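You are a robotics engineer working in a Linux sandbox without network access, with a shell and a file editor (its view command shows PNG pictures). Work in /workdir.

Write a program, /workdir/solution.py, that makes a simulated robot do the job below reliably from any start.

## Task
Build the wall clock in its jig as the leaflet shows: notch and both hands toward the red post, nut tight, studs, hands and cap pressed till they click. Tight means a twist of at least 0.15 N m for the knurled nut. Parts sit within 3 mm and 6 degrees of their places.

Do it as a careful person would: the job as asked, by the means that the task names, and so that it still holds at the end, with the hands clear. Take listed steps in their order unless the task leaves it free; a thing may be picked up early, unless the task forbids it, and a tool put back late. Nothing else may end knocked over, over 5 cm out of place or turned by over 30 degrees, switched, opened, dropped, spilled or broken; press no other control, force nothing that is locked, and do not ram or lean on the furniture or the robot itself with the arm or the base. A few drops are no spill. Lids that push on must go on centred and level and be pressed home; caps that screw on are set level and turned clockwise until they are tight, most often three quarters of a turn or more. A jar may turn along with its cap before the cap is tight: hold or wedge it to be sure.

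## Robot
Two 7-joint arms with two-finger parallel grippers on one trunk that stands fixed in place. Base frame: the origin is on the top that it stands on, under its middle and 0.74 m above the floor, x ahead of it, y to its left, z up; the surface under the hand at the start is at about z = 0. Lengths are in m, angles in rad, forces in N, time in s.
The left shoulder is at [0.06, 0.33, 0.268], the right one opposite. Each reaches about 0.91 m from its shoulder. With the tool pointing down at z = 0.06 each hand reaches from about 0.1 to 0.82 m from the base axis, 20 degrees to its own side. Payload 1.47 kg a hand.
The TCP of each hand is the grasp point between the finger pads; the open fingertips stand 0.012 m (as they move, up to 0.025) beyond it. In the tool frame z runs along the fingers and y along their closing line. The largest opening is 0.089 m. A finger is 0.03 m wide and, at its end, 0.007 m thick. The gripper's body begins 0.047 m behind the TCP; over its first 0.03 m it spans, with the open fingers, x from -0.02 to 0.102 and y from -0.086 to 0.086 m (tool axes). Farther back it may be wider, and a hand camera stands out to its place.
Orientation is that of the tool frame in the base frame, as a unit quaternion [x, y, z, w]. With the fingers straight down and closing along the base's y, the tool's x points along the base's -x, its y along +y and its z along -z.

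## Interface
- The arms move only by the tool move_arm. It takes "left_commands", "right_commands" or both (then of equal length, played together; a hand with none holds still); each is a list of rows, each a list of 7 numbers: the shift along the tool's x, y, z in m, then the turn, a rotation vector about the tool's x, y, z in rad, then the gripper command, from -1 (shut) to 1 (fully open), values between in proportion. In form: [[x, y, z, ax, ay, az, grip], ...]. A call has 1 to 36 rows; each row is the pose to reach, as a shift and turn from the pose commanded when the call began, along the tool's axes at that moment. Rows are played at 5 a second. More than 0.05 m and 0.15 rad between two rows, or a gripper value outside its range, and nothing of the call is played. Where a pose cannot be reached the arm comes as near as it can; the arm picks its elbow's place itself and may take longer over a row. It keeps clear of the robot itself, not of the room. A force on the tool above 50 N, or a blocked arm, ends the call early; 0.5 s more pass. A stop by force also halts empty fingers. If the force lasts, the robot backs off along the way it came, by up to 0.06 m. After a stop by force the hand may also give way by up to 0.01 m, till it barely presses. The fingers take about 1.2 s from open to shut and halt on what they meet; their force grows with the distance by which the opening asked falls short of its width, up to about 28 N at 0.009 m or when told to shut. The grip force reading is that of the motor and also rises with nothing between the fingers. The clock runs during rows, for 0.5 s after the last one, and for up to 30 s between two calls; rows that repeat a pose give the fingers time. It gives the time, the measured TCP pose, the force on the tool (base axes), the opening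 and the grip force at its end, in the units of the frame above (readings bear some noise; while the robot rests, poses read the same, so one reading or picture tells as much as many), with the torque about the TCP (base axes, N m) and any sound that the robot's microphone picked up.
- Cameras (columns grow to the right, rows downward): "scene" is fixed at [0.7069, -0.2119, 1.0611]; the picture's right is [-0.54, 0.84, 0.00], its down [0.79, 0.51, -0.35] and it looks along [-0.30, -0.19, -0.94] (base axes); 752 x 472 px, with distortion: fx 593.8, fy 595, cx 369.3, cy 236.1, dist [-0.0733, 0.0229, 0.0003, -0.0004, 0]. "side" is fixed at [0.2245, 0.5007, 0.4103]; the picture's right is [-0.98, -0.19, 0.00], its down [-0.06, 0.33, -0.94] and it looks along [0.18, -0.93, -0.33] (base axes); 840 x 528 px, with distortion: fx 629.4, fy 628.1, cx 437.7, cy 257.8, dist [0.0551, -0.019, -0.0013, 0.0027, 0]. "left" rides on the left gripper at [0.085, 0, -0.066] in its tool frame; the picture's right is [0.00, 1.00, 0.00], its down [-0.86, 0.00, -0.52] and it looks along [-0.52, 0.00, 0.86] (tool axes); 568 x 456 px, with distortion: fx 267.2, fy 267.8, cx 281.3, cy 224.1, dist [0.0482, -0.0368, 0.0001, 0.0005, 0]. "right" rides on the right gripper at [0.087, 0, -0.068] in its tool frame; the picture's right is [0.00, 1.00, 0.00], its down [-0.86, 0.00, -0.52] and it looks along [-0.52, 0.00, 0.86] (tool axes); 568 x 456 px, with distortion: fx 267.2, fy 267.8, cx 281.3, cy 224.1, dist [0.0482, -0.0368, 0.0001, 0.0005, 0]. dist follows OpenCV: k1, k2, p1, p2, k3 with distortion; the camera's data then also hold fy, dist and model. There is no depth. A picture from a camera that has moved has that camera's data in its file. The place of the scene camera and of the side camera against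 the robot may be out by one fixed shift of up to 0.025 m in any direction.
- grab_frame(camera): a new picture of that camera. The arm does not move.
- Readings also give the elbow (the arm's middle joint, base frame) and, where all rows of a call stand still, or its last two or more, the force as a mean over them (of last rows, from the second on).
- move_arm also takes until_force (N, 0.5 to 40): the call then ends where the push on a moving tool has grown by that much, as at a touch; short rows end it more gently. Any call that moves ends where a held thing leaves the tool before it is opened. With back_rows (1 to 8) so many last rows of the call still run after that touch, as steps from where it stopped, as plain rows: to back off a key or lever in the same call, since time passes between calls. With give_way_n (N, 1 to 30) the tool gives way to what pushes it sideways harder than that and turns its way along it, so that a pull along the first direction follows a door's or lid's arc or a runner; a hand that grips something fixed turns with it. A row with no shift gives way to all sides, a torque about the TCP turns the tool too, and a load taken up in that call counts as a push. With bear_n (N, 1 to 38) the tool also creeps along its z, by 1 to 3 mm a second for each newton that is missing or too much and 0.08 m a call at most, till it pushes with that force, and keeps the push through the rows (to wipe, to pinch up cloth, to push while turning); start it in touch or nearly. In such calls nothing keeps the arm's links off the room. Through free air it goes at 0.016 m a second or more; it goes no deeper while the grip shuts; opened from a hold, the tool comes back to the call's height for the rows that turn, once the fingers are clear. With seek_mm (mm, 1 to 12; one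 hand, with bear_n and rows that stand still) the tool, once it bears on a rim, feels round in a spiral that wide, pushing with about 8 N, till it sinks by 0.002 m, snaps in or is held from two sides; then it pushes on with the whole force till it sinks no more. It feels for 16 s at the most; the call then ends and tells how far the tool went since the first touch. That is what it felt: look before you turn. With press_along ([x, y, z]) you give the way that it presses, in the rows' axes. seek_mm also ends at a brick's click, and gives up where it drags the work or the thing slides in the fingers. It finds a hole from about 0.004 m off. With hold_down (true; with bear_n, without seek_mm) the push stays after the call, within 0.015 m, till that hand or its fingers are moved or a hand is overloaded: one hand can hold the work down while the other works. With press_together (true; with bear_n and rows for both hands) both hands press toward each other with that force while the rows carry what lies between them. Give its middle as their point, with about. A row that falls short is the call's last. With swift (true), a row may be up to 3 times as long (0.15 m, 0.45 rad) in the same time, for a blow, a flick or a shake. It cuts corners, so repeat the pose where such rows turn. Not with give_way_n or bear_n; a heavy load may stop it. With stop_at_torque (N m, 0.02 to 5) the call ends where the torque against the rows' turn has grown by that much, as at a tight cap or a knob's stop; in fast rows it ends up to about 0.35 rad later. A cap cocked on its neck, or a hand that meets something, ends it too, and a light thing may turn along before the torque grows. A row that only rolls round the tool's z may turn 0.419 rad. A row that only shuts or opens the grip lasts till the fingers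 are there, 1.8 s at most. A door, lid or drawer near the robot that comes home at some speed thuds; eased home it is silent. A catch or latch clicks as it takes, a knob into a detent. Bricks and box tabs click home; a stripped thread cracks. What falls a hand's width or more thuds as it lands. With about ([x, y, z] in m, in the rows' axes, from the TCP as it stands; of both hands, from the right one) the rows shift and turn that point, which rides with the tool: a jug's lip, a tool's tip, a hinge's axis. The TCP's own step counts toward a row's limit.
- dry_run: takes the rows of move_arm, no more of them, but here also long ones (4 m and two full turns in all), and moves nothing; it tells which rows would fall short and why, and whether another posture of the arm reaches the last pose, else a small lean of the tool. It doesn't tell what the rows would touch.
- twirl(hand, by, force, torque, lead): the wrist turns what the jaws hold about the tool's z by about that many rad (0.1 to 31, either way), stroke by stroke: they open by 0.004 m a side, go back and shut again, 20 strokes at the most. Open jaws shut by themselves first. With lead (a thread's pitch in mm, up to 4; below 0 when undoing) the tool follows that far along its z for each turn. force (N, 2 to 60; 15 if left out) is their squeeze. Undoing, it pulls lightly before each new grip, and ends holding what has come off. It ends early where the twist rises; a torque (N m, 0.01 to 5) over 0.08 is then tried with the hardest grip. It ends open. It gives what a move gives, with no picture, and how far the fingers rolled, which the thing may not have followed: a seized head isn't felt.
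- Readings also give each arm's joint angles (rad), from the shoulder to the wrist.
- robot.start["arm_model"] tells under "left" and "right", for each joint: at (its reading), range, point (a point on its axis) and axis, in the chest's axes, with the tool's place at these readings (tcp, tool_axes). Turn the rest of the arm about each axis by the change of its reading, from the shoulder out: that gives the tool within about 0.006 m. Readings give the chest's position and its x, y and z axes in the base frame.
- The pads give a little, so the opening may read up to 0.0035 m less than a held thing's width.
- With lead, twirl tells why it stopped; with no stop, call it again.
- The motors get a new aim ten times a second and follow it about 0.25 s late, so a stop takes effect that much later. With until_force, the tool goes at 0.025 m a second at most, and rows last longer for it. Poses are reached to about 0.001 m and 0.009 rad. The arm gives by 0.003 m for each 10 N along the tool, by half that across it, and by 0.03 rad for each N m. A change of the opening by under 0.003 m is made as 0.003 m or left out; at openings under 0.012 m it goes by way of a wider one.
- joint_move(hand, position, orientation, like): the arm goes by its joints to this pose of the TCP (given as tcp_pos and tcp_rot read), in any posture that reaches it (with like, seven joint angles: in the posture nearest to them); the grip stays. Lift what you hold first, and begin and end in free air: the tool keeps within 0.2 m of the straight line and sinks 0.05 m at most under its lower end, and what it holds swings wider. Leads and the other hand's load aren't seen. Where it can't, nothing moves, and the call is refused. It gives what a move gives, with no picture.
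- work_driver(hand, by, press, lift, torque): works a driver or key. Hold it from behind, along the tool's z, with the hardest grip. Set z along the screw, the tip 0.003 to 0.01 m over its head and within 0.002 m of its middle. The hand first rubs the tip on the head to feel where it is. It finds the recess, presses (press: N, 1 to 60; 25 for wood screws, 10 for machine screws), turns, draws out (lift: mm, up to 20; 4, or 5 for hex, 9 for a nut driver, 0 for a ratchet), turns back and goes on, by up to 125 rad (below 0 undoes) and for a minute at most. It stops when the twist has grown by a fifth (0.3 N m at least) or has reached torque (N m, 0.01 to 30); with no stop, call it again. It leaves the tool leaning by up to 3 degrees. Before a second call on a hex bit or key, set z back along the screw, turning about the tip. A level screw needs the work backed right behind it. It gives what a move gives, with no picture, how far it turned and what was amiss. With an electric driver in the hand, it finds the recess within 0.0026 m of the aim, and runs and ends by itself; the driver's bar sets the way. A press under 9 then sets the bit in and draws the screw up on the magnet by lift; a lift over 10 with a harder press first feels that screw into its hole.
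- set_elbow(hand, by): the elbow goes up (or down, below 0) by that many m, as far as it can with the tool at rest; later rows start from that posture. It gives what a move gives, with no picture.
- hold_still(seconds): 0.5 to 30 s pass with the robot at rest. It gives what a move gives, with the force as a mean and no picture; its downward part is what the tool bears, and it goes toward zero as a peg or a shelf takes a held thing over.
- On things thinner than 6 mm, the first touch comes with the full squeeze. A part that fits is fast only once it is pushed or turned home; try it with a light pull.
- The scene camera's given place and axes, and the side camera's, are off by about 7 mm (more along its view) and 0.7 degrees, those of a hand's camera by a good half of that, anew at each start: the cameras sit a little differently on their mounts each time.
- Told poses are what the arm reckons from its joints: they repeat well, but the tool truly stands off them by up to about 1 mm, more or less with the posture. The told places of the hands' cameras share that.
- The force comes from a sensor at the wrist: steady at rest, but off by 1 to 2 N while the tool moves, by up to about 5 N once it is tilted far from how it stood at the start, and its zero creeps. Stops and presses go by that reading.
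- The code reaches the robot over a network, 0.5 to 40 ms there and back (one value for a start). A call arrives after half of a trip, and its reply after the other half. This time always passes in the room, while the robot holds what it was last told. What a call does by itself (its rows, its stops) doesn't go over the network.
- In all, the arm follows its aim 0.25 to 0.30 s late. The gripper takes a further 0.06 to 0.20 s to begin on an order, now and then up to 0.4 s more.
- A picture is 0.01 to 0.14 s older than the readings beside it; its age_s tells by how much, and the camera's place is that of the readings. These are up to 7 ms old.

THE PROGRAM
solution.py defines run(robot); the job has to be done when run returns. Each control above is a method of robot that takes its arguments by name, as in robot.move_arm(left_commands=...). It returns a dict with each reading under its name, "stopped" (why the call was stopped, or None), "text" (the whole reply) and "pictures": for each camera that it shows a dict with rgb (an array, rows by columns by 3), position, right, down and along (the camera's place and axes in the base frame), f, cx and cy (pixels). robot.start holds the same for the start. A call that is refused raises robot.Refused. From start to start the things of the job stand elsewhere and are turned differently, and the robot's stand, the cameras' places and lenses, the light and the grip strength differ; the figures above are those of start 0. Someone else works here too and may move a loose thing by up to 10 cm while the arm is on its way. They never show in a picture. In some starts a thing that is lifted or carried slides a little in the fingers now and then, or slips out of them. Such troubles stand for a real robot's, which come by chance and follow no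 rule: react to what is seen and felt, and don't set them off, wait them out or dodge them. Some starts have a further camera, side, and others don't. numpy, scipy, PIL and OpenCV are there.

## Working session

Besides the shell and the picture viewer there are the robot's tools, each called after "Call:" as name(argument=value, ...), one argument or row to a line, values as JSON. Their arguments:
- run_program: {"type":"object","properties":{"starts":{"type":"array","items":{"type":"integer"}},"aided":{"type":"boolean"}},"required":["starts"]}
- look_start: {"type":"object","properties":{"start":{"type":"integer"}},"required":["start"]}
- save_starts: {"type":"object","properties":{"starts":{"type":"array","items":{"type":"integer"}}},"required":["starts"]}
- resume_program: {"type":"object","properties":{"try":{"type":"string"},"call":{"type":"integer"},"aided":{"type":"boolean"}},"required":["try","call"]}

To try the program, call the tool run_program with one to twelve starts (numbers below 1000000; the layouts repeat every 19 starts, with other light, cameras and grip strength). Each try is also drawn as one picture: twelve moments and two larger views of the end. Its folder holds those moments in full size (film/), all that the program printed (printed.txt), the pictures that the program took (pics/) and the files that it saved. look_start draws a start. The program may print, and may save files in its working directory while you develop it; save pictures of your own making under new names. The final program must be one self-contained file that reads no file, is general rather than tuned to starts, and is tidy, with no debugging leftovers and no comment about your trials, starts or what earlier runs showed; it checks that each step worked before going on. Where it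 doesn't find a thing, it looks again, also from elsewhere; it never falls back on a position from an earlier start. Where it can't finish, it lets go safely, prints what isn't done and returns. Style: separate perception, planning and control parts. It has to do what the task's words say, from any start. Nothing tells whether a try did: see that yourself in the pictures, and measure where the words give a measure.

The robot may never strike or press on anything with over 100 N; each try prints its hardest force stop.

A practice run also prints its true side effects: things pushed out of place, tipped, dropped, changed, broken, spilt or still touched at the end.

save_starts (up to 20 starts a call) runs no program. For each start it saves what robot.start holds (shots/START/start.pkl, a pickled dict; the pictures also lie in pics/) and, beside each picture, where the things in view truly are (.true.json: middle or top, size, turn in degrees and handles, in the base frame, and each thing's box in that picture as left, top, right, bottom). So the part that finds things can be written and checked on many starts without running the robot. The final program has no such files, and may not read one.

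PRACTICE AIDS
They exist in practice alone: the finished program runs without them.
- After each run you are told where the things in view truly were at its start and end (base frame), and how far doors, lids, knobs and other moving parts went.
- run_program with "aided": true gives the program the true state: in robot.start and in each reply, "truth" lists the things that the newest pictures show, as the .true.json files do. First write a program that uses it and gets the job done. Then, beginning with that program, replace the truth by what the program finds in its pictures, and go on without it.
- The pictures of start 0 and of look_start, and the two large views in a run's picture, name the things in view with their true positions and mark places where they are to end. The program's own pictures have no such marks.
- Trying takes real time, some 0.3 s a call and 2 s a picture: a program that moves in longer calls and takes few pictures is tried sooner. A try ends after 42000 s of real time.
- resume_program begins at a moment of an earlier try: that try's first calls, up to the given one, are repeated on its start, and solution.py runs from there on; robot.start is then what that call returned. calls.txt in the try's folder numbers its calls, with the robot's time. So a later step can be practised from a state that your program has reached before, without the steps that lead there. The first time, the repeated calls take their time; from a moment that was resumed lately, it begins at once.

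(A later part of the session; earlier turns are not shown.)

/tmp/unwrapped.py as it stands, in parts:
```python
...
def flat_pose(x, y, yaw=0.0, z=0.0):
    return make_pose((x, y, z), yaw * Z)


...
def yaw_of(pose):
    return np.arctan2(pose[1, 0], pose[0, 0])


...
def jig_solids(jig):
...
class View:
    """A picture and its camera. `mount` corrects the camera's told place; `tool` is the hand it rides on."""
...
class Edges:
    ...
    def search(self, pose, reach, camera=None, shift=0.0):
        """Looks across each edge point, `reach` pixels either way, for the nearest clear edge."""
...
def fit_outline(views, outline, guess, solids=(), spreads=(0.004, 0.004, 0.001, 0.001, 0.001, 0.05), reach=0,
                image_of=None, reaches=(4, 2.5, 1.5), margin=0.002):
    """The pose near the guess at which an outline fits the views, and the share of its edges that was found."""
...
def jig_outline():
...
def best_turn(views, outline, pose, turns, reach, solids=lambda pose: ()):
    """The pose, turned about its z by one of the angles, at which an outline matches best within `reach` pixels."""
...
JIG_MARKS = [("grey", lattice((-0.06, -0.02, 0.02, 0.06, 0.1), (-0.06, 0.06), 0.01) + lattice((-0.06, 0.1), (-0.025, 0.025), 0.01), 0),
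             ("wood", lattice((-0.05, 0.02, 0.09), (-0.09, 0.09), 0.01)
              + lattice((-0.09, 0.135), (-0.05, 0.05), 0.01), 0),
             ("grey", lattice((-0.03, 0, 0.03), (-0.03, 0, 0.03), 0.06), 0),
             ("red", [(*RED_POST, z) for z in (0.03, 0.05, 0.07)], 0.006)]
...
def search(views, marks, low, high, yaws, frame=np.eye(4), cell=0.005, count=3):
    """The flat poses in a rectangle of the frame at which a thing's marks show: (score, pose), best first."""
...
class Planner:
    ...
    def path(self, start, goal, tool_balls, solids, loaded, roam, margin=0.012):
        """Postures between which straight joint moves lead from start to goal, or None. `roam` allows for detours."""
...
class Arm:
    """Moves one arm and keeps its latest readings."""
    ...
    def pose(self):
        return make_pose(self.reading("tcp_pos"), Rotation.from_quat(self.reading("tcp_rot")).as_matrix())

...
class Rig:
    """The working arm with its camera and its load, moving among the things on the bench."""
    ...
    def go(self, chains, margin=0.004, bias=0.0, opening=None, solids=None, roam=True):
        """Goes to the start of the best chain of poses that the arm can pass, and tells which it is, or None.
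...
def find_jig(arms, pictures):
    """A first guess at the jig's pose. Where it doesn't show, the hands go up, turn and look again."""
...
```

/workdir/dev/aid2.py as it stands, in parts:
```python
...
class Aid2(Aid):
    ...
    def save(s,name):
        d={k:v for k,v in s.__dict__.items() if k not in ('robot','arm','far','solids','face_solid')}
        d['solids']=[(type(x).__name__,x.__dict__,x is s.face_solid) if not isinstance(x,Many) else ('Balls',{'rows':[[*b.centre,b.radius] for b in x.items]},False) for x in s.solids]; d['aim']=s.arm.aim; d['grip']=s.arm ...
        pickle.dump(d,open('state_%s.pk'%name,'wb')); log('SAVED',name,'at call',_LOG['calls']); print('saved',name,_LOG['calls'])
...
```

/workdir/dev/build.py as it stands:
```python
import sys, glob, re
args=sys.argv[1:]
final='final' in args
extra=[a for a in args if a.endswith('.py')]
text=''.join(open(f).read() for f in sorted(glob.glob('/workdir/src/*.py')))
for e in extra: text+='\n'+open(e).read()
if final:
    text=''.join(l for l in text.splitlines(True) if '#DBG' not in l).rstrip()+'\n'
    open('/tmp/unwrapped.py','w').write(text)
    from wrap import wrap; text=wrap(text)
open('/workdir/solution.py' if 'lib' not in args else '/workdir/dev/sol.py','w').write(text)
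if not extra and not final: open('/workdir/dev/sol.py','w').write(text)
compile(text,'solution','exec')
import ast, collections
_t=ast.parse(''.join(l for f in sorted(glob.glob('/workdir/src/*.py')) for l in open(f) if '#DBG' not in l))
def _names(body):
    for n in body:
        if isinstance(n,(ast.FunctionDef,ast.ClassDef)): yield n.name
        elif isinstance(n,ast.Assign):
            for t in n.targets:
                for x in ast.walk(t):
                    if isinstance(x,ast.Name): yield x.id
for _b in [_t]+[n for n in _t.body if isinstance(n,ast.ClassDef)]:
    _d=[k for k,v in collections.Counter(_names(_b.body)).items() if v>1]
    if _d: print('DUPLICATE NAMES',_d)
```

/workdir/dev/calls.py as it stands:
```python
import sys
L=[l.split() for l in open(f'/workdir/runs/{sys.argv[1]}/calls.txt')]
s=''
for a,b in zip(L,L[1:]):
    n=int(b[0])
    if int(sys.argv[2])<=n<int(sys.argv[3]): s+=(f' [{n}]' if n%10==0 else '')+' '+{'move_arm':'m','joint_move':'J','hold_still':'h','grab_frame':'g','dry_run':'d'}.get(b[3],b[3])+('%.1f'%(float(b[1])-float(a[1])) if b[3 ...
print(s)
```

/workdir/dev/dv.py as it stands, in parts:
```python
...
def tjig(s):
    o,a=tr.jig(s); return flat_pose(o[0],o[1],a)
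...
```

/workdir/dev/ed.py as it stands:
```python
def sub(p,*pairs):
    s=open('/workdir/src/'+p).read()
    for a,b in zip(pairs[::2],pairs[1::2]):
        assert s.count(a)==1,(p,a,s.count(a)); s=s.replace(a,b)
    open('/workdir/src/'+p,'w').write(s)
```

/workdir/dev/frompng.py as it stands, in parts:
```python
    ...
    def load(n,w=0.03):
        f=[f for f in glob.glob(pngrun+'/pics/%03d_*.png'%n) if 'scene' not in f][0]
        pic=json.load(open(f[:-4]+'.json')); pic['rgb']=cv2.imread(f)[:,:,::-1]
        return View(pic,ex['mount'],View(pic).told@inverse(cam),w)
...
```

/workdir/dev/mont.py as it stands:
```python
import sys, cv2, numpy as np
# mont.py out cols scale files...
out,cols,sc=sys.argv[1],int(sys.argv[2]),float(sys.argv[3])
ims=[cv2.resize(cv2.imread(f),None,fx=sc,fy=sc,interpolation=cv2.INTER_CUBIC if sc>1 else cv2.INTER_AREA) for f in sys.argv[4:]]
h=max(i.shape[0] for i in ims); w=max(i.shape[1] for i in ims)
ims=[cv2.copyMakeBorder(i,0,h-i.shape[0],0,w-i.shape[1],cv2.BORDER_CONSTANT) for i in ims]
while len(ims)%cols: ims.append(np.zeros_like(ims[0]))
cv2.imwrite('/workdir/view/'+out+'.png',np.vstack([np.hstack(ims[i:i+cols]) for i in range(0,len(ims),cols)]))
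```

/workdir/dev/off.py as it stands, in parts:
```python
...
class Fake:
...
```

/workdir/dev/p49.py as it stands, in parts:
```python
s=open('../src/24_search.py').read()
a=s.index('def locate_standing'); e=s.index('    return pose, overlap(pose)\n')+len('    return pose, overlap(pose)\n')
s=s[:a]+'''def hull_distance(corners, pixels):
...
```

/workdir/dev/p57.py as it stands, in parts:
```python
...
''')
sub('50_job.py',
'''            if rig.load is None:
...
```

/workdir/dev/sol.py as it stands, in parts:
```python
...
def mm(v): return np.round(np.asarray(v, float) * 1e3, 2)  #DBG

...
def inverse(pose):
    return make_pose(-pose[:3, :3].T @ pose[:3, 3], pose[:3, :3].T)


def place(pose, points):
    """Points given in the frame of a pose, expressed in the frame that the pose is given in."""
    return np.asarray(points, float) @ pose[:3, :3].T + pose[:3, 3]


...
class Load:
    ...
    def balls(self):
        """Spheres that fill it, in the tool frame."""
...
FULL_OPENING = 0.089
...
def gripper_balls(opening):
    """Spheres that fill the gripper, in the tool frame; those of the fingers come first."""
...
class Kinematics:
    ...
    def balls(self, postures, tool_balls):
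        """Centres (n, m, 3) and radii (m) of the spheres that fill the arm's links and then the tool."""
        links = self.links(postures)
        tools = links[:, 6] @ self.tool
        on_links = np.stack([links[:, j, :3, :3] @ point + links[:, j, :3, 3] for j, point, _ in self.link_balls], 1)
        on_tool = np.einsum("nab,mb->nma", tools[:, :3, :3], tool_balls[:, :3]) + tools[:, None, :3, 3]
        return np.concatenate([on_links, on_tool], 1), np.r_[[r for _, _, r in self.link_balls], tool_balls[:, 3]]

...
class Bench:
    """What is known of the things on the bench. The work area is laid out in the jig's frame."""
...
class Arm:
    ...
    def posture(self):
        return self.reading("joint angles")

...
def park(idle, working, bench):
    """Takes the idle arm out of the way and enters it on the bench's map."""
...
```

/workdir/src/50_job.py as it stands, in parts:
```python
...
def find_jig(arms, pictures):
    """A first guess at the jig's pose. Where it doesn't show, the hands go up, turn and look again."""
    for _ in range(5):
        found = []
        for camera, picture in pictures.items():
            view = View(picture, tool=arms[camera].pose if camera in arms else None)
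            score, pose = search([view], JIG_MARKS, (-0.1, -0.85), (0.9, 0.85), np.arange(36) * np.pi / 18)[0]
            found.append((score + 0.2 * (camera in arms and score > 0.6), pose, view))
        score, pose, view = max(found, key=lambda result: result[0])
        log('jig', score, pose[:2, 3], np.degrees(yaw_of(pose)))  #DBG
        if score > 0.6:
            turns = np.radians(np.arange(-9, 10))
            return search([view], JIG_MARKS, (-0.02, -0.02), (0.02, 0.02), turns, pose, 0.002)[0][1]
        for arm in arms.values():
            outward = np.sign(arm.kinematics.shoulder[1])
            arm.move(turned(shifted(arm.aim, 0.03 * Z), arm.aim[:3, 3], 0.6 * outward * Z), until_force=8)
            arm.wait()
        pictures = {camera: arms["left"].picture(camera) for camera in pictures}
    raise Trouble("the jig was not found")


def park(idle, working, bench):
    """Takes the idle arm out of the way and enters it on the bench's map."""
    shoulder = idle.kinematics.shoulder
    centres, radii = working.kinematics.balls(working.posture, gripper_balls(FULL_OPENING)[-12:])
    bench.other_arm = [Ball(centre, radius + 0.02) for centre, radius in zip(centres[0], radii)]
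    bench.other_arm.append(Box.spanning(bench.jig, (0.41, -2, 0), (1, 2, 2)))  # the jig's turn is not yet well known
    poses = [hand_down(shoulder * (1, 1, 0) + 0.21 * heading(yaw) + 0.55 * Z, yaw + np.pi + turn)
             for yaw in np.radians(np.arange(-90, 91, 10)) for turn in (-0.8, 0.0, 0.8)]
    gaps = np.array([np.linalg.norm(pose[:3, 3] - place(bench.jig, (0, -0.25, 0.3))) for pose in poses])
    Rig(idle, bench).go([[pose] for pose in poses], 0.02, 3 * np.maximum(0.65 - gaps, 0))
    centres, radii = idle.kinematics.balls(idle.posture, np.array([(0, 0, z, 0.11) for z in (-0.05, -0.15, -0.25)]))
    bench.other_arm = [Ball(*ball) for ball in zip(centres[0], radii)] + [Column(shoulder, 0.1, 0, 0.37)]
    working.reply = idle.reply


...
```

View /workdir/runs/090_start353/film.png

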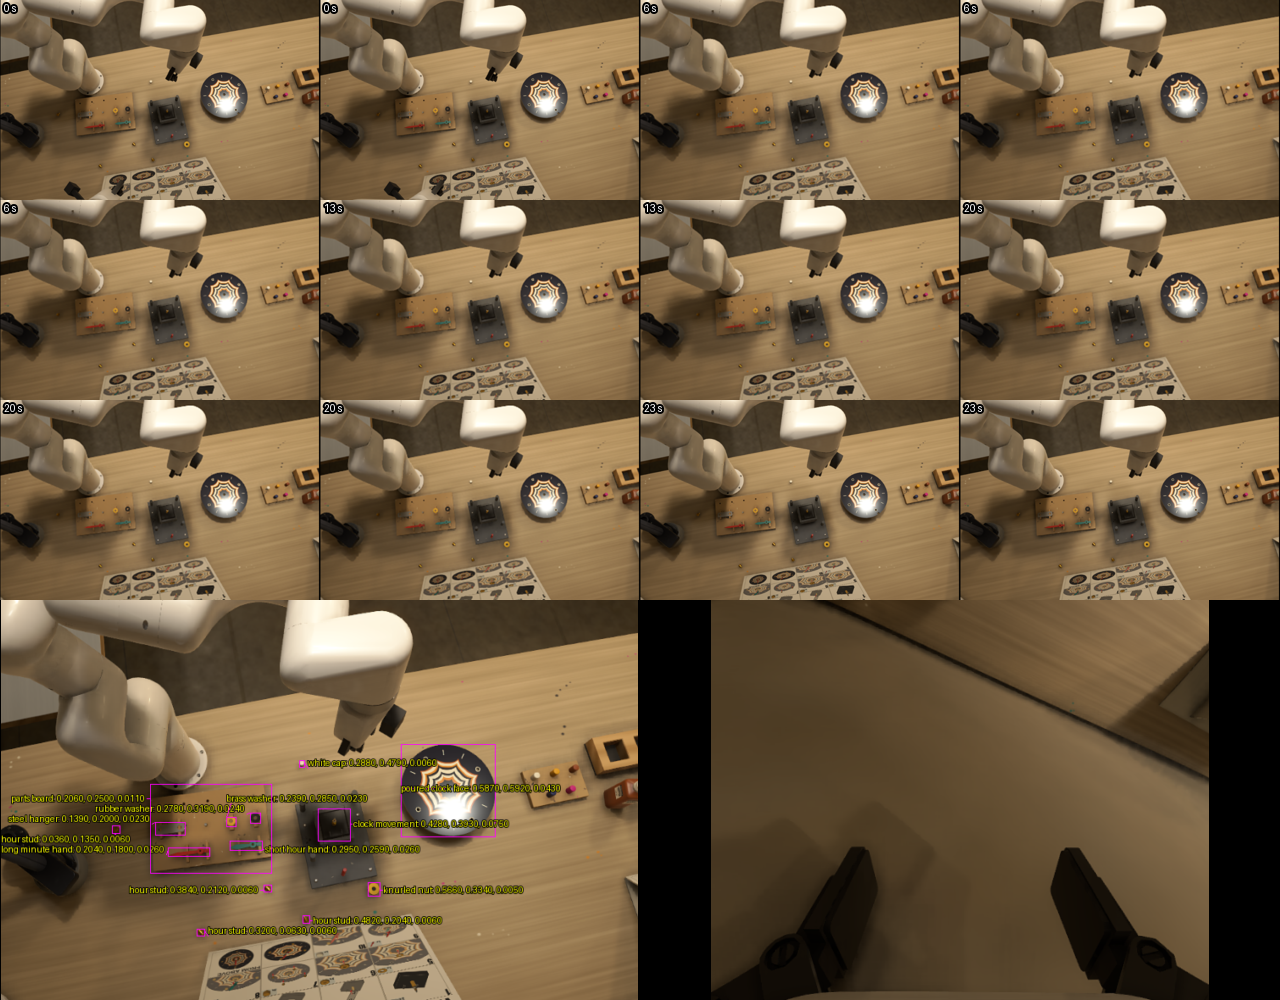

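Call:
save_starts(
  starts=[353,357],
)

```text
shots/353: start.pkl, pics/000_scene.true.json, pics/000_right.true.json, pics/000_left.true.json, pics/000_side.true.json
shots/357: start.pkl, pics/000_scene.true.json, pics/000_right.true.json, pics/000_left.true.json, pics/000_side.true.json
```

```bash
cd /workdir/dev; ls ../shots | sort -n | tr '\n' ' '; cat > t114.py <<'EOF'
from off import *
import sys
for k in map(int,sys.argv[1:]):
    r=Fake(k); arms={s:Arm(r,s) for s in ('left','right')}
    for c,p in r.start['pictures'].items():
        v=View(p,tool=arms[c].pose if c in arms else None)
        print(k,c,[(round(s,2),mm(q[:2,3]).round(),round(np.degrees(yaw_of(q)))) for s,q in search([v],JIG_MARKS,(-.1,-.85),(.9,.85),np.arange(36)*np.pi/18)])
    j=find_jig(arms,r.start['pictures']); print(mm(j[:3,3]),np.degrees(yaw_of(j)))
    v=View(r.start['pictures']['scene'])
    print([ (y,round(search([v],JIG_MARKS,(-.03,-.03),(.03,.03),[np.radians(y)],flat_pose(.428,.393))[0][0],2)) for y in range(-65,-20,5)])
    print({s:mm(a.pose[:3,3]) for s,a in arms.items()})
EOF
python3 t114.py 353 | sed 's/np.float64//g'; cd ..; python3 dev/mont.py out 2 1 shots/353/pics/000_{scene,left,right,side}.png
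```

```text
0 1 2 3 4 5 6 7 8 9 10 11 12 13 14 15 16 17 18 19 32 336 353 357 1007 353 scene [((0.73), array([435., 390.]), -40), ((0.26), array([485., 420.]), -80), ((0.21), array([415., 335.]), -10)]
353 right [((0.22), array([470.,  40.]), 70), ((0.21), array([515.,  50.]), 170), ((0.2), array([605., 130.]), 180)]
353 left [((0.87), array([430., 390.]), -40), ((0.3), array([475., 400.]), -70), ((0.28), array([420., 345.]), -20)]
353 side [((0.2), array([595., 270.]), 180), ((0.17), array([580., 215.]), 150), ((0.16), array([475., 415.]), -80)]
[434.6  386.14   0.  ] -40.00000000000002
[(-65, (0.05)), (-60, (0.46)), (-55, (0.46)), (-50, (0.73)), (-45, (0.7)), (-40, (0.71)), (-35, (0.49)), (-30, (0.42)), (-25, (0.36))]
{'left': array([403.3, 498. , 291.6]), 'right': array([462.2,  24.2, 321.9])}
```

View /workdir/view/out.png

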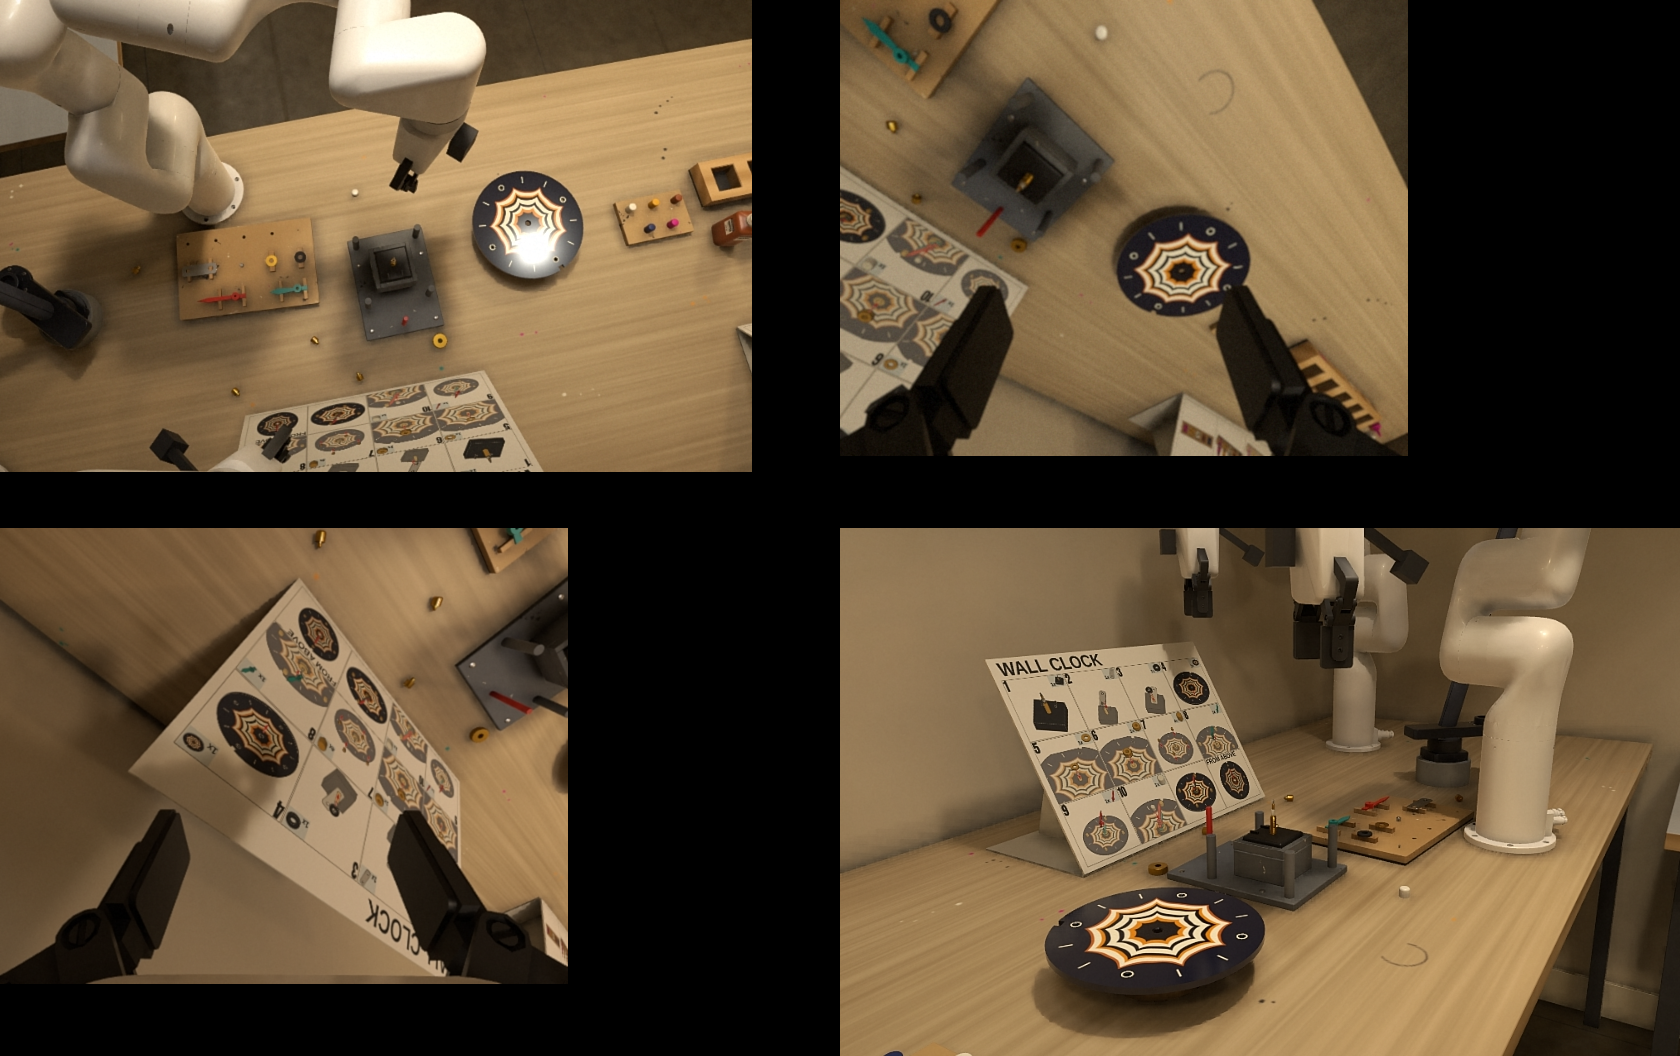

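```bash
cd /workdir/dev; sed -n 110,191p ../src/40_control.py; cat ../src/30_planning.py | sed -n 95,226p; grep -l "park" t*.py
```

```text
        start = self.aim
        touched = bool(self.play(self.line(target, stride), until_force=force)["stopped"])
        if touched:
            way = unit(shift)
            self.aim = shifted(start, way * ((self.pose[:3, 3] - start[:3, 3]) @ way))
        return touched

    def press(self, unloaded, depth, off_centre=0.0):
        """Bears down from a touch, step by step and without sideways load, until something snaps; then eases off.

        With `off_centre` the push is shared between the open fingers so that it acts that far along the tool's y."""
        start, snaps, load = self.aim, self.snaps, np.zeros(6)
        compliance = self.kinematics.compliance(self.posture)
        lever, hinge = start[:3, :3] @ (0, off_centre, fingertip(self.opening)), start[:3, 0]
        for _ in range(20):
            push = min(4.0, self.HARDEST_PRESS + 1 - load[2]) * Z - load[:3] * (0.7, 0.7, 0)
            imbalance = (load[3:] - np.cross(lever, load[:3])) @ hinge if off_centre else 0.0
            give = compliance @ np.r_[push, np.cross(lever, push) - imbalance * hinge]
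            aim = shifted(turned(self.aim, self.aim[:3, 3], -give[3:]), -give[:3])
            reply = self.play([aim] * 3)
            load = self.wrench - unloaded
            log('  press', load, mm(self.pose[:3, 3] - start[:3, 3]), self.snaps > snaps, 'at', mm((load[3:] - np.cross(lever, load[:3])) @ hinge / max(load[2], 1)), 'turn', np.degrees(turn_of(inverse(start) @ self.pose)).round(2))  #DBG
            if reply["stopped"]:
                break
            self.aim = aim
            if self.snaps > snaps or load[2] > self.HARDEST_PRESS or start[2, 3] - self.pose[2, 3] > depth:
                break
        self.move(start, stride=0.005, swing=0.01)

    def bearing_down(self, force):
        """The options of a move that keeps pushing straight down."""
        return {"bear_n": force, "press_along": [*map(float, -self.aim[2, :3])]}

    def seek(self):
        """Lets the tool feel round for a hole on whose rim its load stands."""
        self.play([self.aim] * 3, seek_mm=3, **self.bearing_down(5))
        self.aim = self.pose

    def set_opening(self, opening):
        self.grip = self.grip_for(opening)
        self.play([self.aim])

    def wait(self, seconds=0.6):
        self.call("hold_still", self.aim, seconds=seconds)

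    def follow(self, route, target):
        """Passes the postures of a route by joint moves and ends at the target pose; a refused leg is halved."""
        stops = []
        for first, last in zip(route, route[1:]):
            ends = self.kinematics.forward(np.linspace(first, last, 5))[:, :3, 3]
            length = np.linalg.norm(np.diff(ends, axis=0), axis=1).sum()
            sag = min(ends[0, 2], ends[-1, 2]) - ends[:, 2].min()
            count = int(max(length / 0.4, np.abs(last - first)[:6].max() / 1.3, min(sag / 0.02, 2))) + 1
            stops += list(np.linspace(first, last, count + 1)[1:])
        for _ in range(len(stops) + 30):
            pose = self.kinematics.forward(stops[0])[0] if len(stops) > 1 else target
            try:
                self.call("joint_move", pose, hand=self.side, position=[*map(float, pose[:3, 3])],
                          orientation=[*map(float, Rotation.from_matrix(pose[:3, :3]).as_quat())],
                          like=[*map(float, stops[0])])
            except self.robot.Refused:
                log('refused', traceback.format_exc(0), self.posture, stops[0])  #DBG
                if np.abs(stops[0] - self.posture).max() < 0.15:
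                    return False
                stops.insert(0, (stops[0] + self.posture) / 2)
                continue
            stray = np.abs(self.posture - stops.pop(0)).max()
            if stray > 0.25: log('POSTURE differs', stray, self.posture)  #DBG
            if self.reply["stopped"] or (stops and stray > 0.6):
                return False
            if not stops:
                return True
        return False

    def picture(self, camera=None):
        camera = camera or self.side
        _LOG['calls'] += 1  #DBG
        self.grabbed = self.robot.grab_frame(camera=camera)  #DBG
        return self.grabbed["pictures"][camera]  #DBG
        return self.robot.grab_frame(camera=camera)["pictures"][camera]


        return np.array([(facing + shape[0], *shape[1:], spin) for shape in shapes for spin in (-2.0, 0.0, 2.0)])


class Planner:
    """Finds postures and joint paths that keep the arm, the gripper and its load clear of the room."""

    LINK_MARGIN = 0.012

    def __init__(self, kinematics):
        self.kinematics = kinematics
        shoulder = kinematics.shoulder
        self.own_base = [Column(shoulder, 0.068, 0, 0.17), Ball(shoulder, 0.105)]
        self.no_hand_zone = [Column(shoulder, 0.072, 0, 0.17), Column(shoulder, 0.089, 0.05, 0.17), Ball(shoulder, 0.137)]

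    def gaps(self, postures, tool_balls, solids):
        """In each posture, the gap between each sphere and the solids, and last the least gap to the arm's own base."""
        centres, radii = self.kinematics.balls(postures, tool_balls)
        hand = len(self.kinematics.link_balls)
        wrist = hand - 6
        radii[:hand] += self.LINK_MARGIN
        own = np.c_[distance_to(self.own_base, centres[:, wrist:hand]), distance_to(self.no_hand_zone, centres[:, hand:])]
        return np.c_[distance_to(solids, centres) - radii, (own - radii[wrist:]).min(1)]

    def strain(self, postures):
        """How awkward postures are: elbow swung out, joints near their limits, arm stretched."""
        low, high = self.kinematics.limits.T
        room = np.minimum(postures - low, high - postures)
        return (0.6 * postures[:, 2] ** 2 + 12 * (np.maximum(0.45 - room, 0) ** 2).sum(1)
                + 6 * np.maximum(0.75 - postures[:, 3], 0) ** 2)

    def postures(self, chains, tool_balls, solids, near, margin=0.0, travel_cost=0.03):
        """For each chain of poses that the arm is to pass in one sweep: (cost, postures), or (inf, None)."""
        chains = np.array(chains)
        seeds = [self.kinematics.seeds(chain[0]) for chain in chains]
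        owner = np.repeat(np.arange(len(chains)), [len(group) for group in seeds])
        postures, cost, found = np.concatenate(seeds), np.zeros(len(owner)), []
        for stage in range(chains.shape[1]):
            before = postures
            postures, good = self.kinematics.solve(chains[owner, stage], before, steps=20 if stage else 45)
            if stage:
                good &= np.abs(postures - before).max(1) < 1.0
            if good.any():
                good[good] = self.gaps(postures[good], tool_balls, solids).min(1) > margin
            found = [earlier[good] for earlier in found + [postures]]
            owner, postures = owner[good], postures[good]
            cost = np.maximum(cost[good], self.strain(postures))
            if not len(owner):
                return [(np.inf, None)] * len(chains)
        cost += travel_cost * np.abs(found[0] - near).sum(1)
        best = [(np.inf, None)] * len(chains)
        for index in np.argsort(-cost):
            best[owner[index]] = (cost[index], [stage[index] for stage in found])
        return best

    def path(self, start, goal, tool_balls, solids, loaded, roam, margin=0.012):
        """Postures between which straight joint moves lead from start to goal, or None. `roam` allows for detours."""
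        ceiling = max(self.kinematics.forward([start, goal])[:, 2, 3].max() + 0.1, 0.55)
        gaps = self.gaps(np.array([start, goal]), tool_balls, solids) - 0.001
        at_start, at_goal = np.minimum(gaps, np.maximum(gaps.min(1, keepdims=True), 0))
        on_links = np.arange(gaps.shape[1]) < len(self.kinematics.link_balls)
        margins = np.where(on_links, np.clip(gaps.min(0), 0, margin), margin)

        def free(first, last):
            line = np.linspace(first, last, int(np.abs(last - first).max() / 0.035) + 2)
            needed = np.minimum(margins, np.minimum(at_start + 0.02 * np.abs(line - start).max(1, keepdims=True),
                                                    at_goal + 0.02 * np.abs(line - goal).max(1, keepdims=True)))
            return (self.kinematics.forward(line[::3])[:, 2, 3].max() < ceiling
                    and bool(np.all(self.gaps(line, tool_balls, solids) > needed)))

        route = self.low_path(start, goal, free) if loaded else None
        if route is not None:
            return route
        if free(start, goal):
            return [start, goal]
        for rise in (0.04, 0.1, 0.18, 0.28):
            ends = np.array([start, goal])
            above, reached = self.kinematics.solve(make_pose(rise * Z) @ self.kinematics.forward(ends), ends)
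            route = [start, *above[reached], goal]
            if all(free(*leg) for leg in zip(route, route[1:])):
                return self.shorten(route, free)
        return self.explore(start, goal, free) if roam else None

    def low_path(self, start, goal, free):
        """A route on which the TCP goes nearly straight and no higher than it must, as suits carrying, or None."""
        line = np.linspace(start, goal, int(np.abs(goal - start)[:6].max() / 0.5) + 4)
        tools = self.kinematics.forward(line)
        first, last = tools[[0, -1], :3, 3]
        for height in max(first[2], last[2]) + np.array([0.0, 0.025, 0.05, 0.09]):
            def low_and_free(*leg):
                points = self.kinematics.forward(np.linspace(*leg, 7))[:, :3, 3]
                bulge = np.linalg.norm((points - np.linspace(points[0], points[-1], 7))[:, :2], axis=1).max()
                return points[:, 2].max() < height + 0.025 and bulge < 0.06 and free(*leg)

            shares = np.linspace(0, 1, len(line) - 2)[:, None]
            tools[1:-1, :3, 3] = (first + shares * (last - first)) * (1, 1, 0) + height * Z
            postures, reached = self.kinematics.solve(tools[1:-1], line[1:-1])
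            route = [start, *postures[reached], goal]
            if all(np.abs(leg[1] - leg[0])[:6].max() < 1.2 and low_and_free(*leg) for leg in zip(route, route[1:])):
                return self.shorten(route, low_and_free)
        return None

    def explore(self, start, goal, free):
        """Grows a random tree from either end until the two meet."""
        random = np.random.default_rng(0)
        low, high = self.kinematics.limits.T
        low = np.maximum(low + 0.1, np.minimum(start, goal) - 0.9)
        high = np.minimum(high - 0.1, np.maximum(start, goal) + 0.9)
        trees = [[[start]], [[goal]]]
        for attempt in range(700):
            mine, other = trees[attempt % 2], trees[1 - attempt % 2]
            aim = random.uniform(low, high)
            branch = min(mine, key=lambda route: np.linalg.norm(route[-1] - aim))
            node = branch[-1] + (aim - branch[-1]) * min(1, random.uniform(0.2, 1.0) / np.linalg.norm(aim - branch[-1]))
            if not free(branch[-1], node):
                continue
            mine.append(branch + [node])
            partner = min(other, key=lambda route: np.linalg.norm(route[-1] - node))
            if free(node, partner[-1]):
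                route = mine[-1] + partner[::-1]
                return self.shorten(route[::-1] if attempt % 2 else route, free)
        return None

    @staticmethod
    def shorten(route, free):
        short, index = [route[0]], 0
        while index < len(route) - 1:
            index = next(ahead for ahead in range(len(route) - 1, index, -1)
                         if ahead == index + 1 or free(route[index], route[ahead]))
            short.append(route[index])
        return short


t32.py
```

```bash
cd /workdir/dev; cat > t115.py <<'EOF'
from off import *
import sol,sys,os,json
class Sim(Fake):
    class Refused(Exception): pass
    def __init__(s,k): super().__init__(k); s.state={x:v for x,v in s.start.items()}; s.legs=[]
    def joint_move(s,hand,position,orientation,like):
        s.legs.append((np.array(s.state[hand+'_joint angles']),np.array(like)))
        s.state={**s.state,hand+'_tcp_pos':position,hand+'_tcp_rot':orientation,hand+'_joint angles':like,'stopped':None,'text':''}
        return s.state
def true_jig(k):
    if k%19==16: return flat_pose(.499,.463,np.radians(-45))
    return tjig(k%19)
def trial(k,guess):
    r=Sim(k); arms={s:Arm(r,s) for s in ('left','right')}
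    b=Bench(guess); arm,idle=sorted(arms.values(),key=lambda a:np.linalg.norm(a.kinematics.shoulder-b.jig[:3,3]))
    J=inverse(true_jig(k))
    def ext(q):
        c,rad=idle.kinematics.balls(q,gripper_balls(FULL_OPENING)); p=place(J,c)
        return (p[...,0]+rad).max(),(p[...,1]-rad).min()
    e0=ext(idle.posture)
    park(idle,arm,b)
    Q=np.concatenate([np.linspace(a,c,12) for a,c in r.legs]) if r.legs else idle.posture[None]
    return len(r.legs),e0[0],ext(Q),place(J,idle.pose[:3,3]),place(J,idle.kinematics.shoulder)
if __name__=='__main__':
    print(trial(353,flat_pose(.4346,.3861,np.radians(-40))))
    for k in range(19):
        o=[trial(k,true_jig(k)@flat_pose(0,0,np.radians(e))) for e in (-8,-4,0,4,8)]
        print(k,'sh',o[0][4][:2].round(2),'u0 %.2f'%o[0][1],' | '.join('%d u%.2f v%.2f'%(x[0],*x[2]) for x in o),'tcp',o[2][3][:2].round(2),flush=True)
EOF
timeout 550 python3 t115.py | sed 's/np.float64//g'
```

```text
(2, (0.3790930372120498), ((0.4786704645782477), (-1.1157300103940717)), array([ 0.4231, -0.8919,  0.55  ]), array([ 0.2511, -0.7715,  0.268 ]))
0 sh [-0.25 -0.82] u0 -0.12 2 u-0.05 v-0.98 | 2 u-0.06 v-0.99 | 2 u-0.06 v-0.99 | 2 u-0.06 v-0.99 | 2 u-0.07 v-1.01 tcp [-0.42 -0.7 ]
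1 sh [-0.2  -0.82] u0 -0.03 2 u0.00 v-0.98 | 2 u0.00 v-0.98 | 2 u0.00 v-0.98 | 2 u0.00 v-0.98 | 2 u-0.01 v-0.99 tcp [-0.39 -0.73]
2 sh [ 0.2  -0.62] u0 0.39 1 u0.39 v-0.82 | 1 u0.39 v-0.83 | 1 u0.39 v-0.83 | 2 u0.40 v-0.97 | 2 u0.40 v-0.97 tcp [ 0.29 -0.43]
3 sh [ 0.25 -0.82] u0 0.35 0 u0.35 v-0.89 | 2 u0.35 v-1.03 | 1 u0.36 v-1.04 | 2 u0.43 v-1.02 | 2 u0.50 v-0.99 tcp [ 0.27 -0.61]
4 sh [ 0.2  -0.82] u0 0.30 2 u0.30 v-1.01 | 1 u0.33 v-1.03 | 2 u0.38 v-1.02 | 2 u0.43 v-0.99 | 2 u0.46 v-0.98 tcp [ 0.32 -0.65]
5 sh [-0.2  -0.87] u0 -0.07 2 u-0.01 v-1.04 | 2 u-0.01 v-1.04 | 2 u-0.01 v-1.04 | 2 u-0.02 v-1.06 | 2 u-0.02 v-1.06 tcp [-0.37 -0.75]
6 sh [ 0.25 -0.87] u0 0.35 0 u0.35 v-0.94 | 2 u0.35 v-1.08 | 1 u0.36 v-1.09 | 2 u0.43 v-1.07 | 2 u0.47 v-1.06 tcp [ 0.27 -0.66]
7 sh [ 0.2  -0.72] u0 0.33 2 u0.33 v-0.92 | 1 u0.34 v-0.93 | 2 u0.36 v-0.93 | 2 u0.41 v-1.07 | 3 u0.48 v-0.86 tcp [ 0.29 -0.53]
8 sh [-0.2  -0.82] u0 -0.06 2 u0.00 v-0.98 | 2 u0.00 v-0.98 | 2 u0.00 v-0.98 | 2 u0.00 v-0.98 | 2 u-0.01 v-0.99 tcp [-0.39 -0.73]
9 sh [ 0.2  -0.82] u0 0.31 2 u0.31 v-1.01 | 1 u0.33 v-1.03 | 1 u0.38 v-1.02 | 2 u0.44 v-0.99 | 2 u0.47 v-0.98 tcp [ 0.32 -0.65]
10 sh [-0.25 -0.82] u0 -0.11 2 u-0.05 v-0.98 | 2 u-0.06 v-0.99 | 2 u-0.06 v-0.99 | 2 u-0.06 v-0.99 | 2 u-0.07 v-1.01 tcp [-0.42 -0.7 ]
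11 sh [ 0.25 -0.77] u0 0.36 0 u0.36 v-0.84 | 1 u0.36 v-0.99 | 1 u0.36 v-0.99 | 3 u0.46 v-1.12 | 5 u0.51 v-1.04 tcp [ 0.27 -0.56]
12 sh [-0.2  -0.82] u0 -0.06 2 u0.00 v-0.98 | 2 u0.00 v-0.98 | 2 u0.00 v-0.98 | 2 u0.00 v-0.98 | 2 u-0.01 v-0.99 tcp [-0.39 -0.73]
13 sh [ 0.2  -0.62] u0 0.30 1 u0.33 v-0.82 | 1 u0.33 v-0.83 | 2 u0.38 v-0.82 | 2 u0.43 v-0.97 | 2 u0.41 v-0.97 tcp [ 0.32 -0.45]
14 sh [ 0.2  -0.82] u0 0.30 0 u0.30 v-0.88 | 2 u0.33 v-1.03 | 2 u0.38 v-1.02 | 3 u0.44 v-0.99 | 2 u0.48 v-0.98 tcp [ 0.32 -0.65]
15 sh [-0.25 -0.82] u0 -0.11 2 u-0.05 v-0.98 | 2 u-0.06 v-0.99 | 2 u-0.06 v-0.99 | 2 u-0.06 v-0.99 | 2 u-0.07 v-1.01 tcp [-0.42 -0.7 ]
16 sh [ 0.25 -0.87] u0 0.35 0 u0.35 v-0.96 | 2 u0.35 v-1.08 | 1 u0.38 v-1.08 | 2 u0.43 v-1.07 | 2 u0.46 v-1.06 tcp [ 0.3  -0.67]
17 sh [-0.25 -0.77] u0 -0.08 2 u-0.04 v-0.91 | 2 u-0.05 v-0.93 | 2 u-0.05 v-0.93 | 2 u-0.05 v-0.93 | 2 u-0.06 v-0.94 tcp [-0.44 -0.68]
18 sh [-0.2  -0.87] u0 -0.07 2 u-0.01 v-1.04 | 2 u-0.01 v-1.04 | 2 u-0.01 v-1.04 | 2 u-0.02 v-1.06 | 2 u-0.02 v-1.06 tcp [-0.37 -0.75]
```

```bash
cd /workdir/dev; grep -n "def best_turn" -A16 ../src/20_perception.py; grep -n "def calibrate" -A24 ../src/20_perception.py; cat > t116.py <<'EOF'
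from t115 import *
import cv2, multiprocessing as mp
r0=Fake(0); CAM={s:inverse(Arm(r0,s).pose)@View(r0.start['pictures'][s]).told for s in ('left','right')}
dirs={}
for d in sorted(glob.glob('/workdir/runs/*_start*'))[::-1]:
    if os.path.exists(d+'/pics/000_left.png') and os.path.exists(d+'/pics/000_scene.png') and os.path.exists(d+'/pics/000_right.png'): dirs[int(d.split('start')[-1])]=d
def views(k):
    out={}
    for c in ('scene','left','right','side'):
        f=dirs[k]+'/pics/000_%s.png'%c
        if os.path.exists(f):
            p=json.load(open(f[:-4]+'.json')); p['rgb']=cv2.imread(f)[:,:,::-1]
            out[c]=View(p,tool=View(p).told@inverse(CAM[c]) if c in CAM else None)
    return out
def coarse(k):
    return k,{c:search([v],JIG_MARKS,(-.1,-.85),(.9,.85),np.arange(36)*np.pi/18)[0] for c,v in views(k).items()}
if __name__=='__main__':
    print(len(dirs))
    with mp.Pool(2) as p: pickle.dump(dict(p.map(coarse,sorted(dirs))),open('t116.pk','wb'))
EOF
time OMP_NUM_THREADS=1 timeout 570 python3 t116.py
```

```text
312:def best_turn(views, outline, pose, turns, reach, solids=lambda pose: ()):
313-    """The pose, turned about its z by one of the angles, at which an outline matches best within `reach` pixels."""
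314-    def match(trial):
315-        edge_sets = [Edges(view, outline, trial, solids(trial), margin=0.008) for view in views]
316-        return sum(edges.best_shift(trial, reach)[1] for edges in edge_sets if len(edges.points) >= 8)
317-
318-    return max((pose @ flat_pose(0, 0, turn) for turn in turns), key=match)
319-
320-
321-def calibrate(views, jig, reaches=(27, 9, 0)):
322-    """The hand camera's correction and the jig's pose, from views of the jig with the wrist turned in various ways."""
323-    mount = inverse(views[0].told) @ views[0].pose
324-    for reach in reaches:
325-        edge_sets = [Edges(view, jig_outline(), jig, jig_solids(jig), margin=0.008 if reach else 0.003) for view in views]
326-        edge_sets = [edges for edges in edge_sets if len(edges.points) >= 60]
327-        if len(edge_sets) < 3:
328-            return mount, jig, 0.0
321:def calibrate(views, jig, reaches=(27, 9, 0)):
322-    """The hand camera's correction and the jig's pose, from views of the jig with the wrist turned in various ways."""
323-    mount = inverse(views[0].told) @ views[0].pose
324-    for reach in reaches:
325-        edge_sets = [Edges(view, jig_outline(), jig, jig_solids(jig), margin=0.008 if reach else 0.003) for view in views]
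326-        edge_sets = [edges for edges in edge_sets if len(edges.points) >= 60]
327-        if len(edge_sets) < 3:
328-            return mount, jig, 0.0
329-        shifts = [edges.best_shift(jig, reach)[0] for edges in edge_sets] if reach else None
330-
331-        def model(p, index):
332-            camera = edge_sets[index].view.told @ mount @ make_pose(p[:3], p[3:6])
333-            return jig @ flat_pose(*p[6:9]), shifted(camera, p[9 + 3 * index:12 + 3 * index])
334-
335-        spreads = [0.006] * 3 + [0.008] * 3 + [0.01, 0.01, 0.05] + [0.0002] * 3 * len(edge_sets)
336-        change = refine(edge_sets, model, spreads, (6, 4, 3) if reach else (3, 2, 1.5), shifts)
337-        support = np.mean([edges.support(*model(change, index)) for index, edges in enumerate(edge_sets)])
338-        _LOG['calib'] = (edge_sets, [model(change, i) for i in range(len(edge_sets))], change)  #DBG
339-        mount, jig = mount @ make_pose(change[:3], change[3:6]), jig @ flat_pose(*change[6:9])
340-        for view in views:
341-            view.pose = view.told @ mount
342-    return mount, jig, support
343-
344-
104
real	0m29.366s
user	0m54.495s
sys	0m1.582s
```

```bash
cd /workdir/dev; cat > t117.py <<'EOF'
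from t116 import *
import time
C=pickle.load(open('t116.pk','rb'))
def err(k,p):
    e=inverse(true_jig(k))@p; return np.linalg.norm(e[:2,3])*1e3,np.degrees(yaw_of(e))
def one(k):
    V=views(k); score,c=max((s+0.2*(c in CAM and s>0.6),c) for c,(s,p) in C[k].items()); v=V[c]; p=C[k][c][1]
    old=search([v],JIG_MARKS,(-.02,-.02),(.02,.02),np.radians(np.arange(-9,10)),p,0.002)[0][1]
    t=time.time()
    g=best_turn([v],jig_outline(),old,np.radians(np.arange(-14,15,2)),16,jig_solids)
    new,sup=fit_outline([v],jig_outline(),g,jig_solids(g),(0.02,0.02,0.015,1e-6,1e-6,0.03),16)
    return k,c,score,*err(k,old),err(k,g)[1],*err(k,new),sup,time.time()-t
with mp.Pool(2) as p: R=p.map(one,sorted(dirs))
A=np.array([r[2:] for r in R])
print('score,oldpos,oldyaw,turnyaw,newpos,newyaw,sup,t')
for q in (0,5,50,95,100): print(q,np.percentile(A,q,axis=0).round(2))
for r in R:
    if abs(r[4])>3.5 or abs(r[5])>2.5 or abs(r[7])>1.5 or r[2]<0.7: print(r[:2],np.round(r[2:],2))
EOF
time OMP_NUM_THREADS=1 timeout 570 python3 t117.py
```

```text
score,oldpos,oldyaw,turnyaw,newpos,newyaw,sup,t
0 [ 0.76  1.21 -4.   -1.    0.42 -0.74  0.67  0.16]
5 [ 0.85  2.83 -3.   -1.    1.3  -0.42  0.81  0.17]
50 [ 1.04  8.67 -0.   -0.    4.46 -0.03  0.89  0.18]
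95 [ 1.11 15.48  4.    1.   12.78  0.46  0.97  0.19]
100 [ 1.14 27.95  6.    1.   31.88  0.85  0.98  0.2 ]
(238, 'right') [ 1.07  6.24  4.   -0.    2.57  0.3   0.96  0.19]
(246, 'right') [ 1.02  6.11  5.   -1.    4.05 -0.53  0.91  0.18]
(257, 'right') [ 1.1   9.51  6.   -0.    3.12  0.59  0.82  0.2 ]
(265, 'right') [ 0.99  6.92 -4.   -0.    1.85  0.01  0.87  0.17]
(271, 'right') [ 0.94 10.26  5.    1.    3.73  0.49  0.95  0.17]
(296, 'left') [ 1.05  2.83 -4.   -0.    3.31 -0.24  0.83  0.19]
(297, 'right') [ 1.08 10.32 -4.   -0.    3.37 -0.74  0.96  0.18]
(323, 'right') [ 1.14  7.17  4.   -0.    7.53  0.03  0.91  0.19]
(325, 'left') [ 0.81 10.66  4.   -0.    6.7  -0.48  0.85  0.16]
(353, 'left') [1.07 9.51 5.   1.   5.03 0.24 0.83 0.18]
(356, 'left') [ 1.02  7.25 -4.   -0.    6.69  0.2   0.88  0.19]
real	0m14.470s
user	0m27.898s
sys	0m0.246s
```

```bash
cd /workdir/dev; cat > p59.py <<'EOF'
from ed import sub
sub('50_job.py',
'''            turns = np.radians(np.arange(-9, 10))
            return search([view], JIG_MARKS, (-0.02, -0.02), (0.02, 0.02), turns, pose, 0.002)[0][1]
''','''            turns = np.radians(np.arange(-12, 13))
            pose = search([view], JIG_MARKS, (-0.02, -0.02), (0.02, 0.02), turns, pose, 0.002)[0][1]
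            return best_turn([view], jig_outline(), pose, turns, 16, jig_solids)
''',
'''    Rig(idle, bench).go([[pose] for pose in poses], 0.02, 3 * np.maximum(0.65 - gaps, 0))
''','''    with suppress(Trouble):  # if it is stopped, the working arm has to go round it where it stands
        Rig(idle, bench).go([[pose] for pose in poses], 0.02, 3 * np.maximum(0.65 - gaps, 0))
''',
"# the jig's turn is not yet well known","# the jig's pose is not yet well known")
EOF
python3 p59.py; cd ..; python3 dev/build.py lib; cd dev; cat > t118.py <<'EOF'
from t116 import *
C=pickle.load(open('t116.pk','rb'))
def one(k):
    V=views(k); score,c=max((s+0.2*(c in CAM and s>0.6),c) for c,(s,p) in C[k].items()); v=V[c]; p=C[k][c][1]
    turns=np.radians(np.arange(-12,13))
    p=search([v],JIG_MARKS,(-.02,-.02),(.02,.02),turns,p,0.002)[0][1]
    g=best_turn([v],jig_outline(),p,turns,16,jig_solids); e=inverse(true_jig(k))@g
    t=trial(k if os.path.exists(f'/workdir/shots/{k}') else k%19,g)
    return k,np.linalg.norm(e[:2,3])*1e3,np.degrees(yaw_of(e)),t[0],*t[2]
with mp.Pool(2) as p: R=np.array(p.map(one,sorted(dirs)))
print('pos,yaw,legs,umax,vmin')
for q in (0,5,50,95,100): print(q,np.percentile(R[:,1:],q,axis=0).round(3))
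print(R[R[:,0]==353])
EOF
OMP_NUM_THREADS=1 timeout 500 python3 t118.py; cd ..; python3 - <<'EOF'
import glob,os,cv2,numpy as np
from PIL import Image, ImageDraw
fs=sorted(glob.glob('runs/090_start357/film/*.png'))
S=Image.new('RGB',(4*400,3*251))
for i,f in enumerate(fs):
    im=Image.open(f).convert('RGB').resize((400,251)); ImageDraw.Draw(im).text((4,4),os.path.basename(f),fill=(255,255,0)); S.paste(im,(i%4*400,i//4*251))
S.save('view/out.png')
EOF
python3 dev/calls.py 090_start357 85 300
```

```text
pos,yaw,legs,umax,vmin
0 [ 0.854 -4.     1.    -0.071 -1.087]
5 [ 2.828 -1.     1.    -0.058 -1.085]
50 [ 8.673 -0.     2.     0.36  -0.992]
95 [15.48   1.     2.     0.386 -0.818]
100 [27.955  1.     3.     0.404 -0.818]
[[353.       9.5145  -0.       2.       0.3838  -0.9839]]
 d h g m3.0 h [90] g m1.3 m1.2 m2.7 m0.8 m1.4 h m0.8 m1.2 m0.9 [100] J3.0 h m0.5 m1.6 m1.3 h g J1.1 h g [110] J2.2 h g J2.3 h g J3.3 h g J1.9 [120] h g J3.9 J1.8 h g J2.4 h g m5.2 [130] J4.5 d h g m3.0 h g m1.3 m2.7 m0.8 [140] m1.4 h m0.8 m1.2 m1.0 J3.1 d m1.8 m2.9 m1.2 [150] m1.0 J1.8 J1.1 h g J2.0 h g m2.8 J2.4 [160] d h g m2.8 h g m1.3 m1.2 m1.2 m2.5 [170] m0.8 m1.4 h m0.8 m1.2 m0.9 J4.9 d m1.9 m2.3 [180] m1.2 m1.0 J7.1 J1.2 h g J6.8 h g m6.6 [190] J4.0 d h g m2.9 h g m1.2 m1.2 m1.2 [200] m2.7 m0.7 m1.4 h m0.7 m1.2 m0.8 J3.2 d m1.8 [210] m2.7 m1.0 m1.1 J2.5 h g J2.7 h g m1.7 [220] J2.4 J2.2 d h g m3.0 h g g m1.2 [230] m1.2 m2.2 m1.2 h m0.8 m1.1 m0.8 J1.8 J1.2 J1.0 [240] J2.5 h m1.4 h g J4.4 h g J2.0 h [250] g J2.3 h g J2.3 h g J2.0 h g [260] m3.0 J2.5 J1.9 J0.9 d h g m1.9 h g [270] g m1.2 m2.4 m1.4 h m0.8 m1.2 m1.0 J1.1 J1.4 [280] J1.6 J2.0 J0.9 d h m1.2 m1.2 m1.1 m1.2 m7.4 [290] m1.2 m1.4 J1.7 J1.6 h g J2.1 h g m2.1
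```

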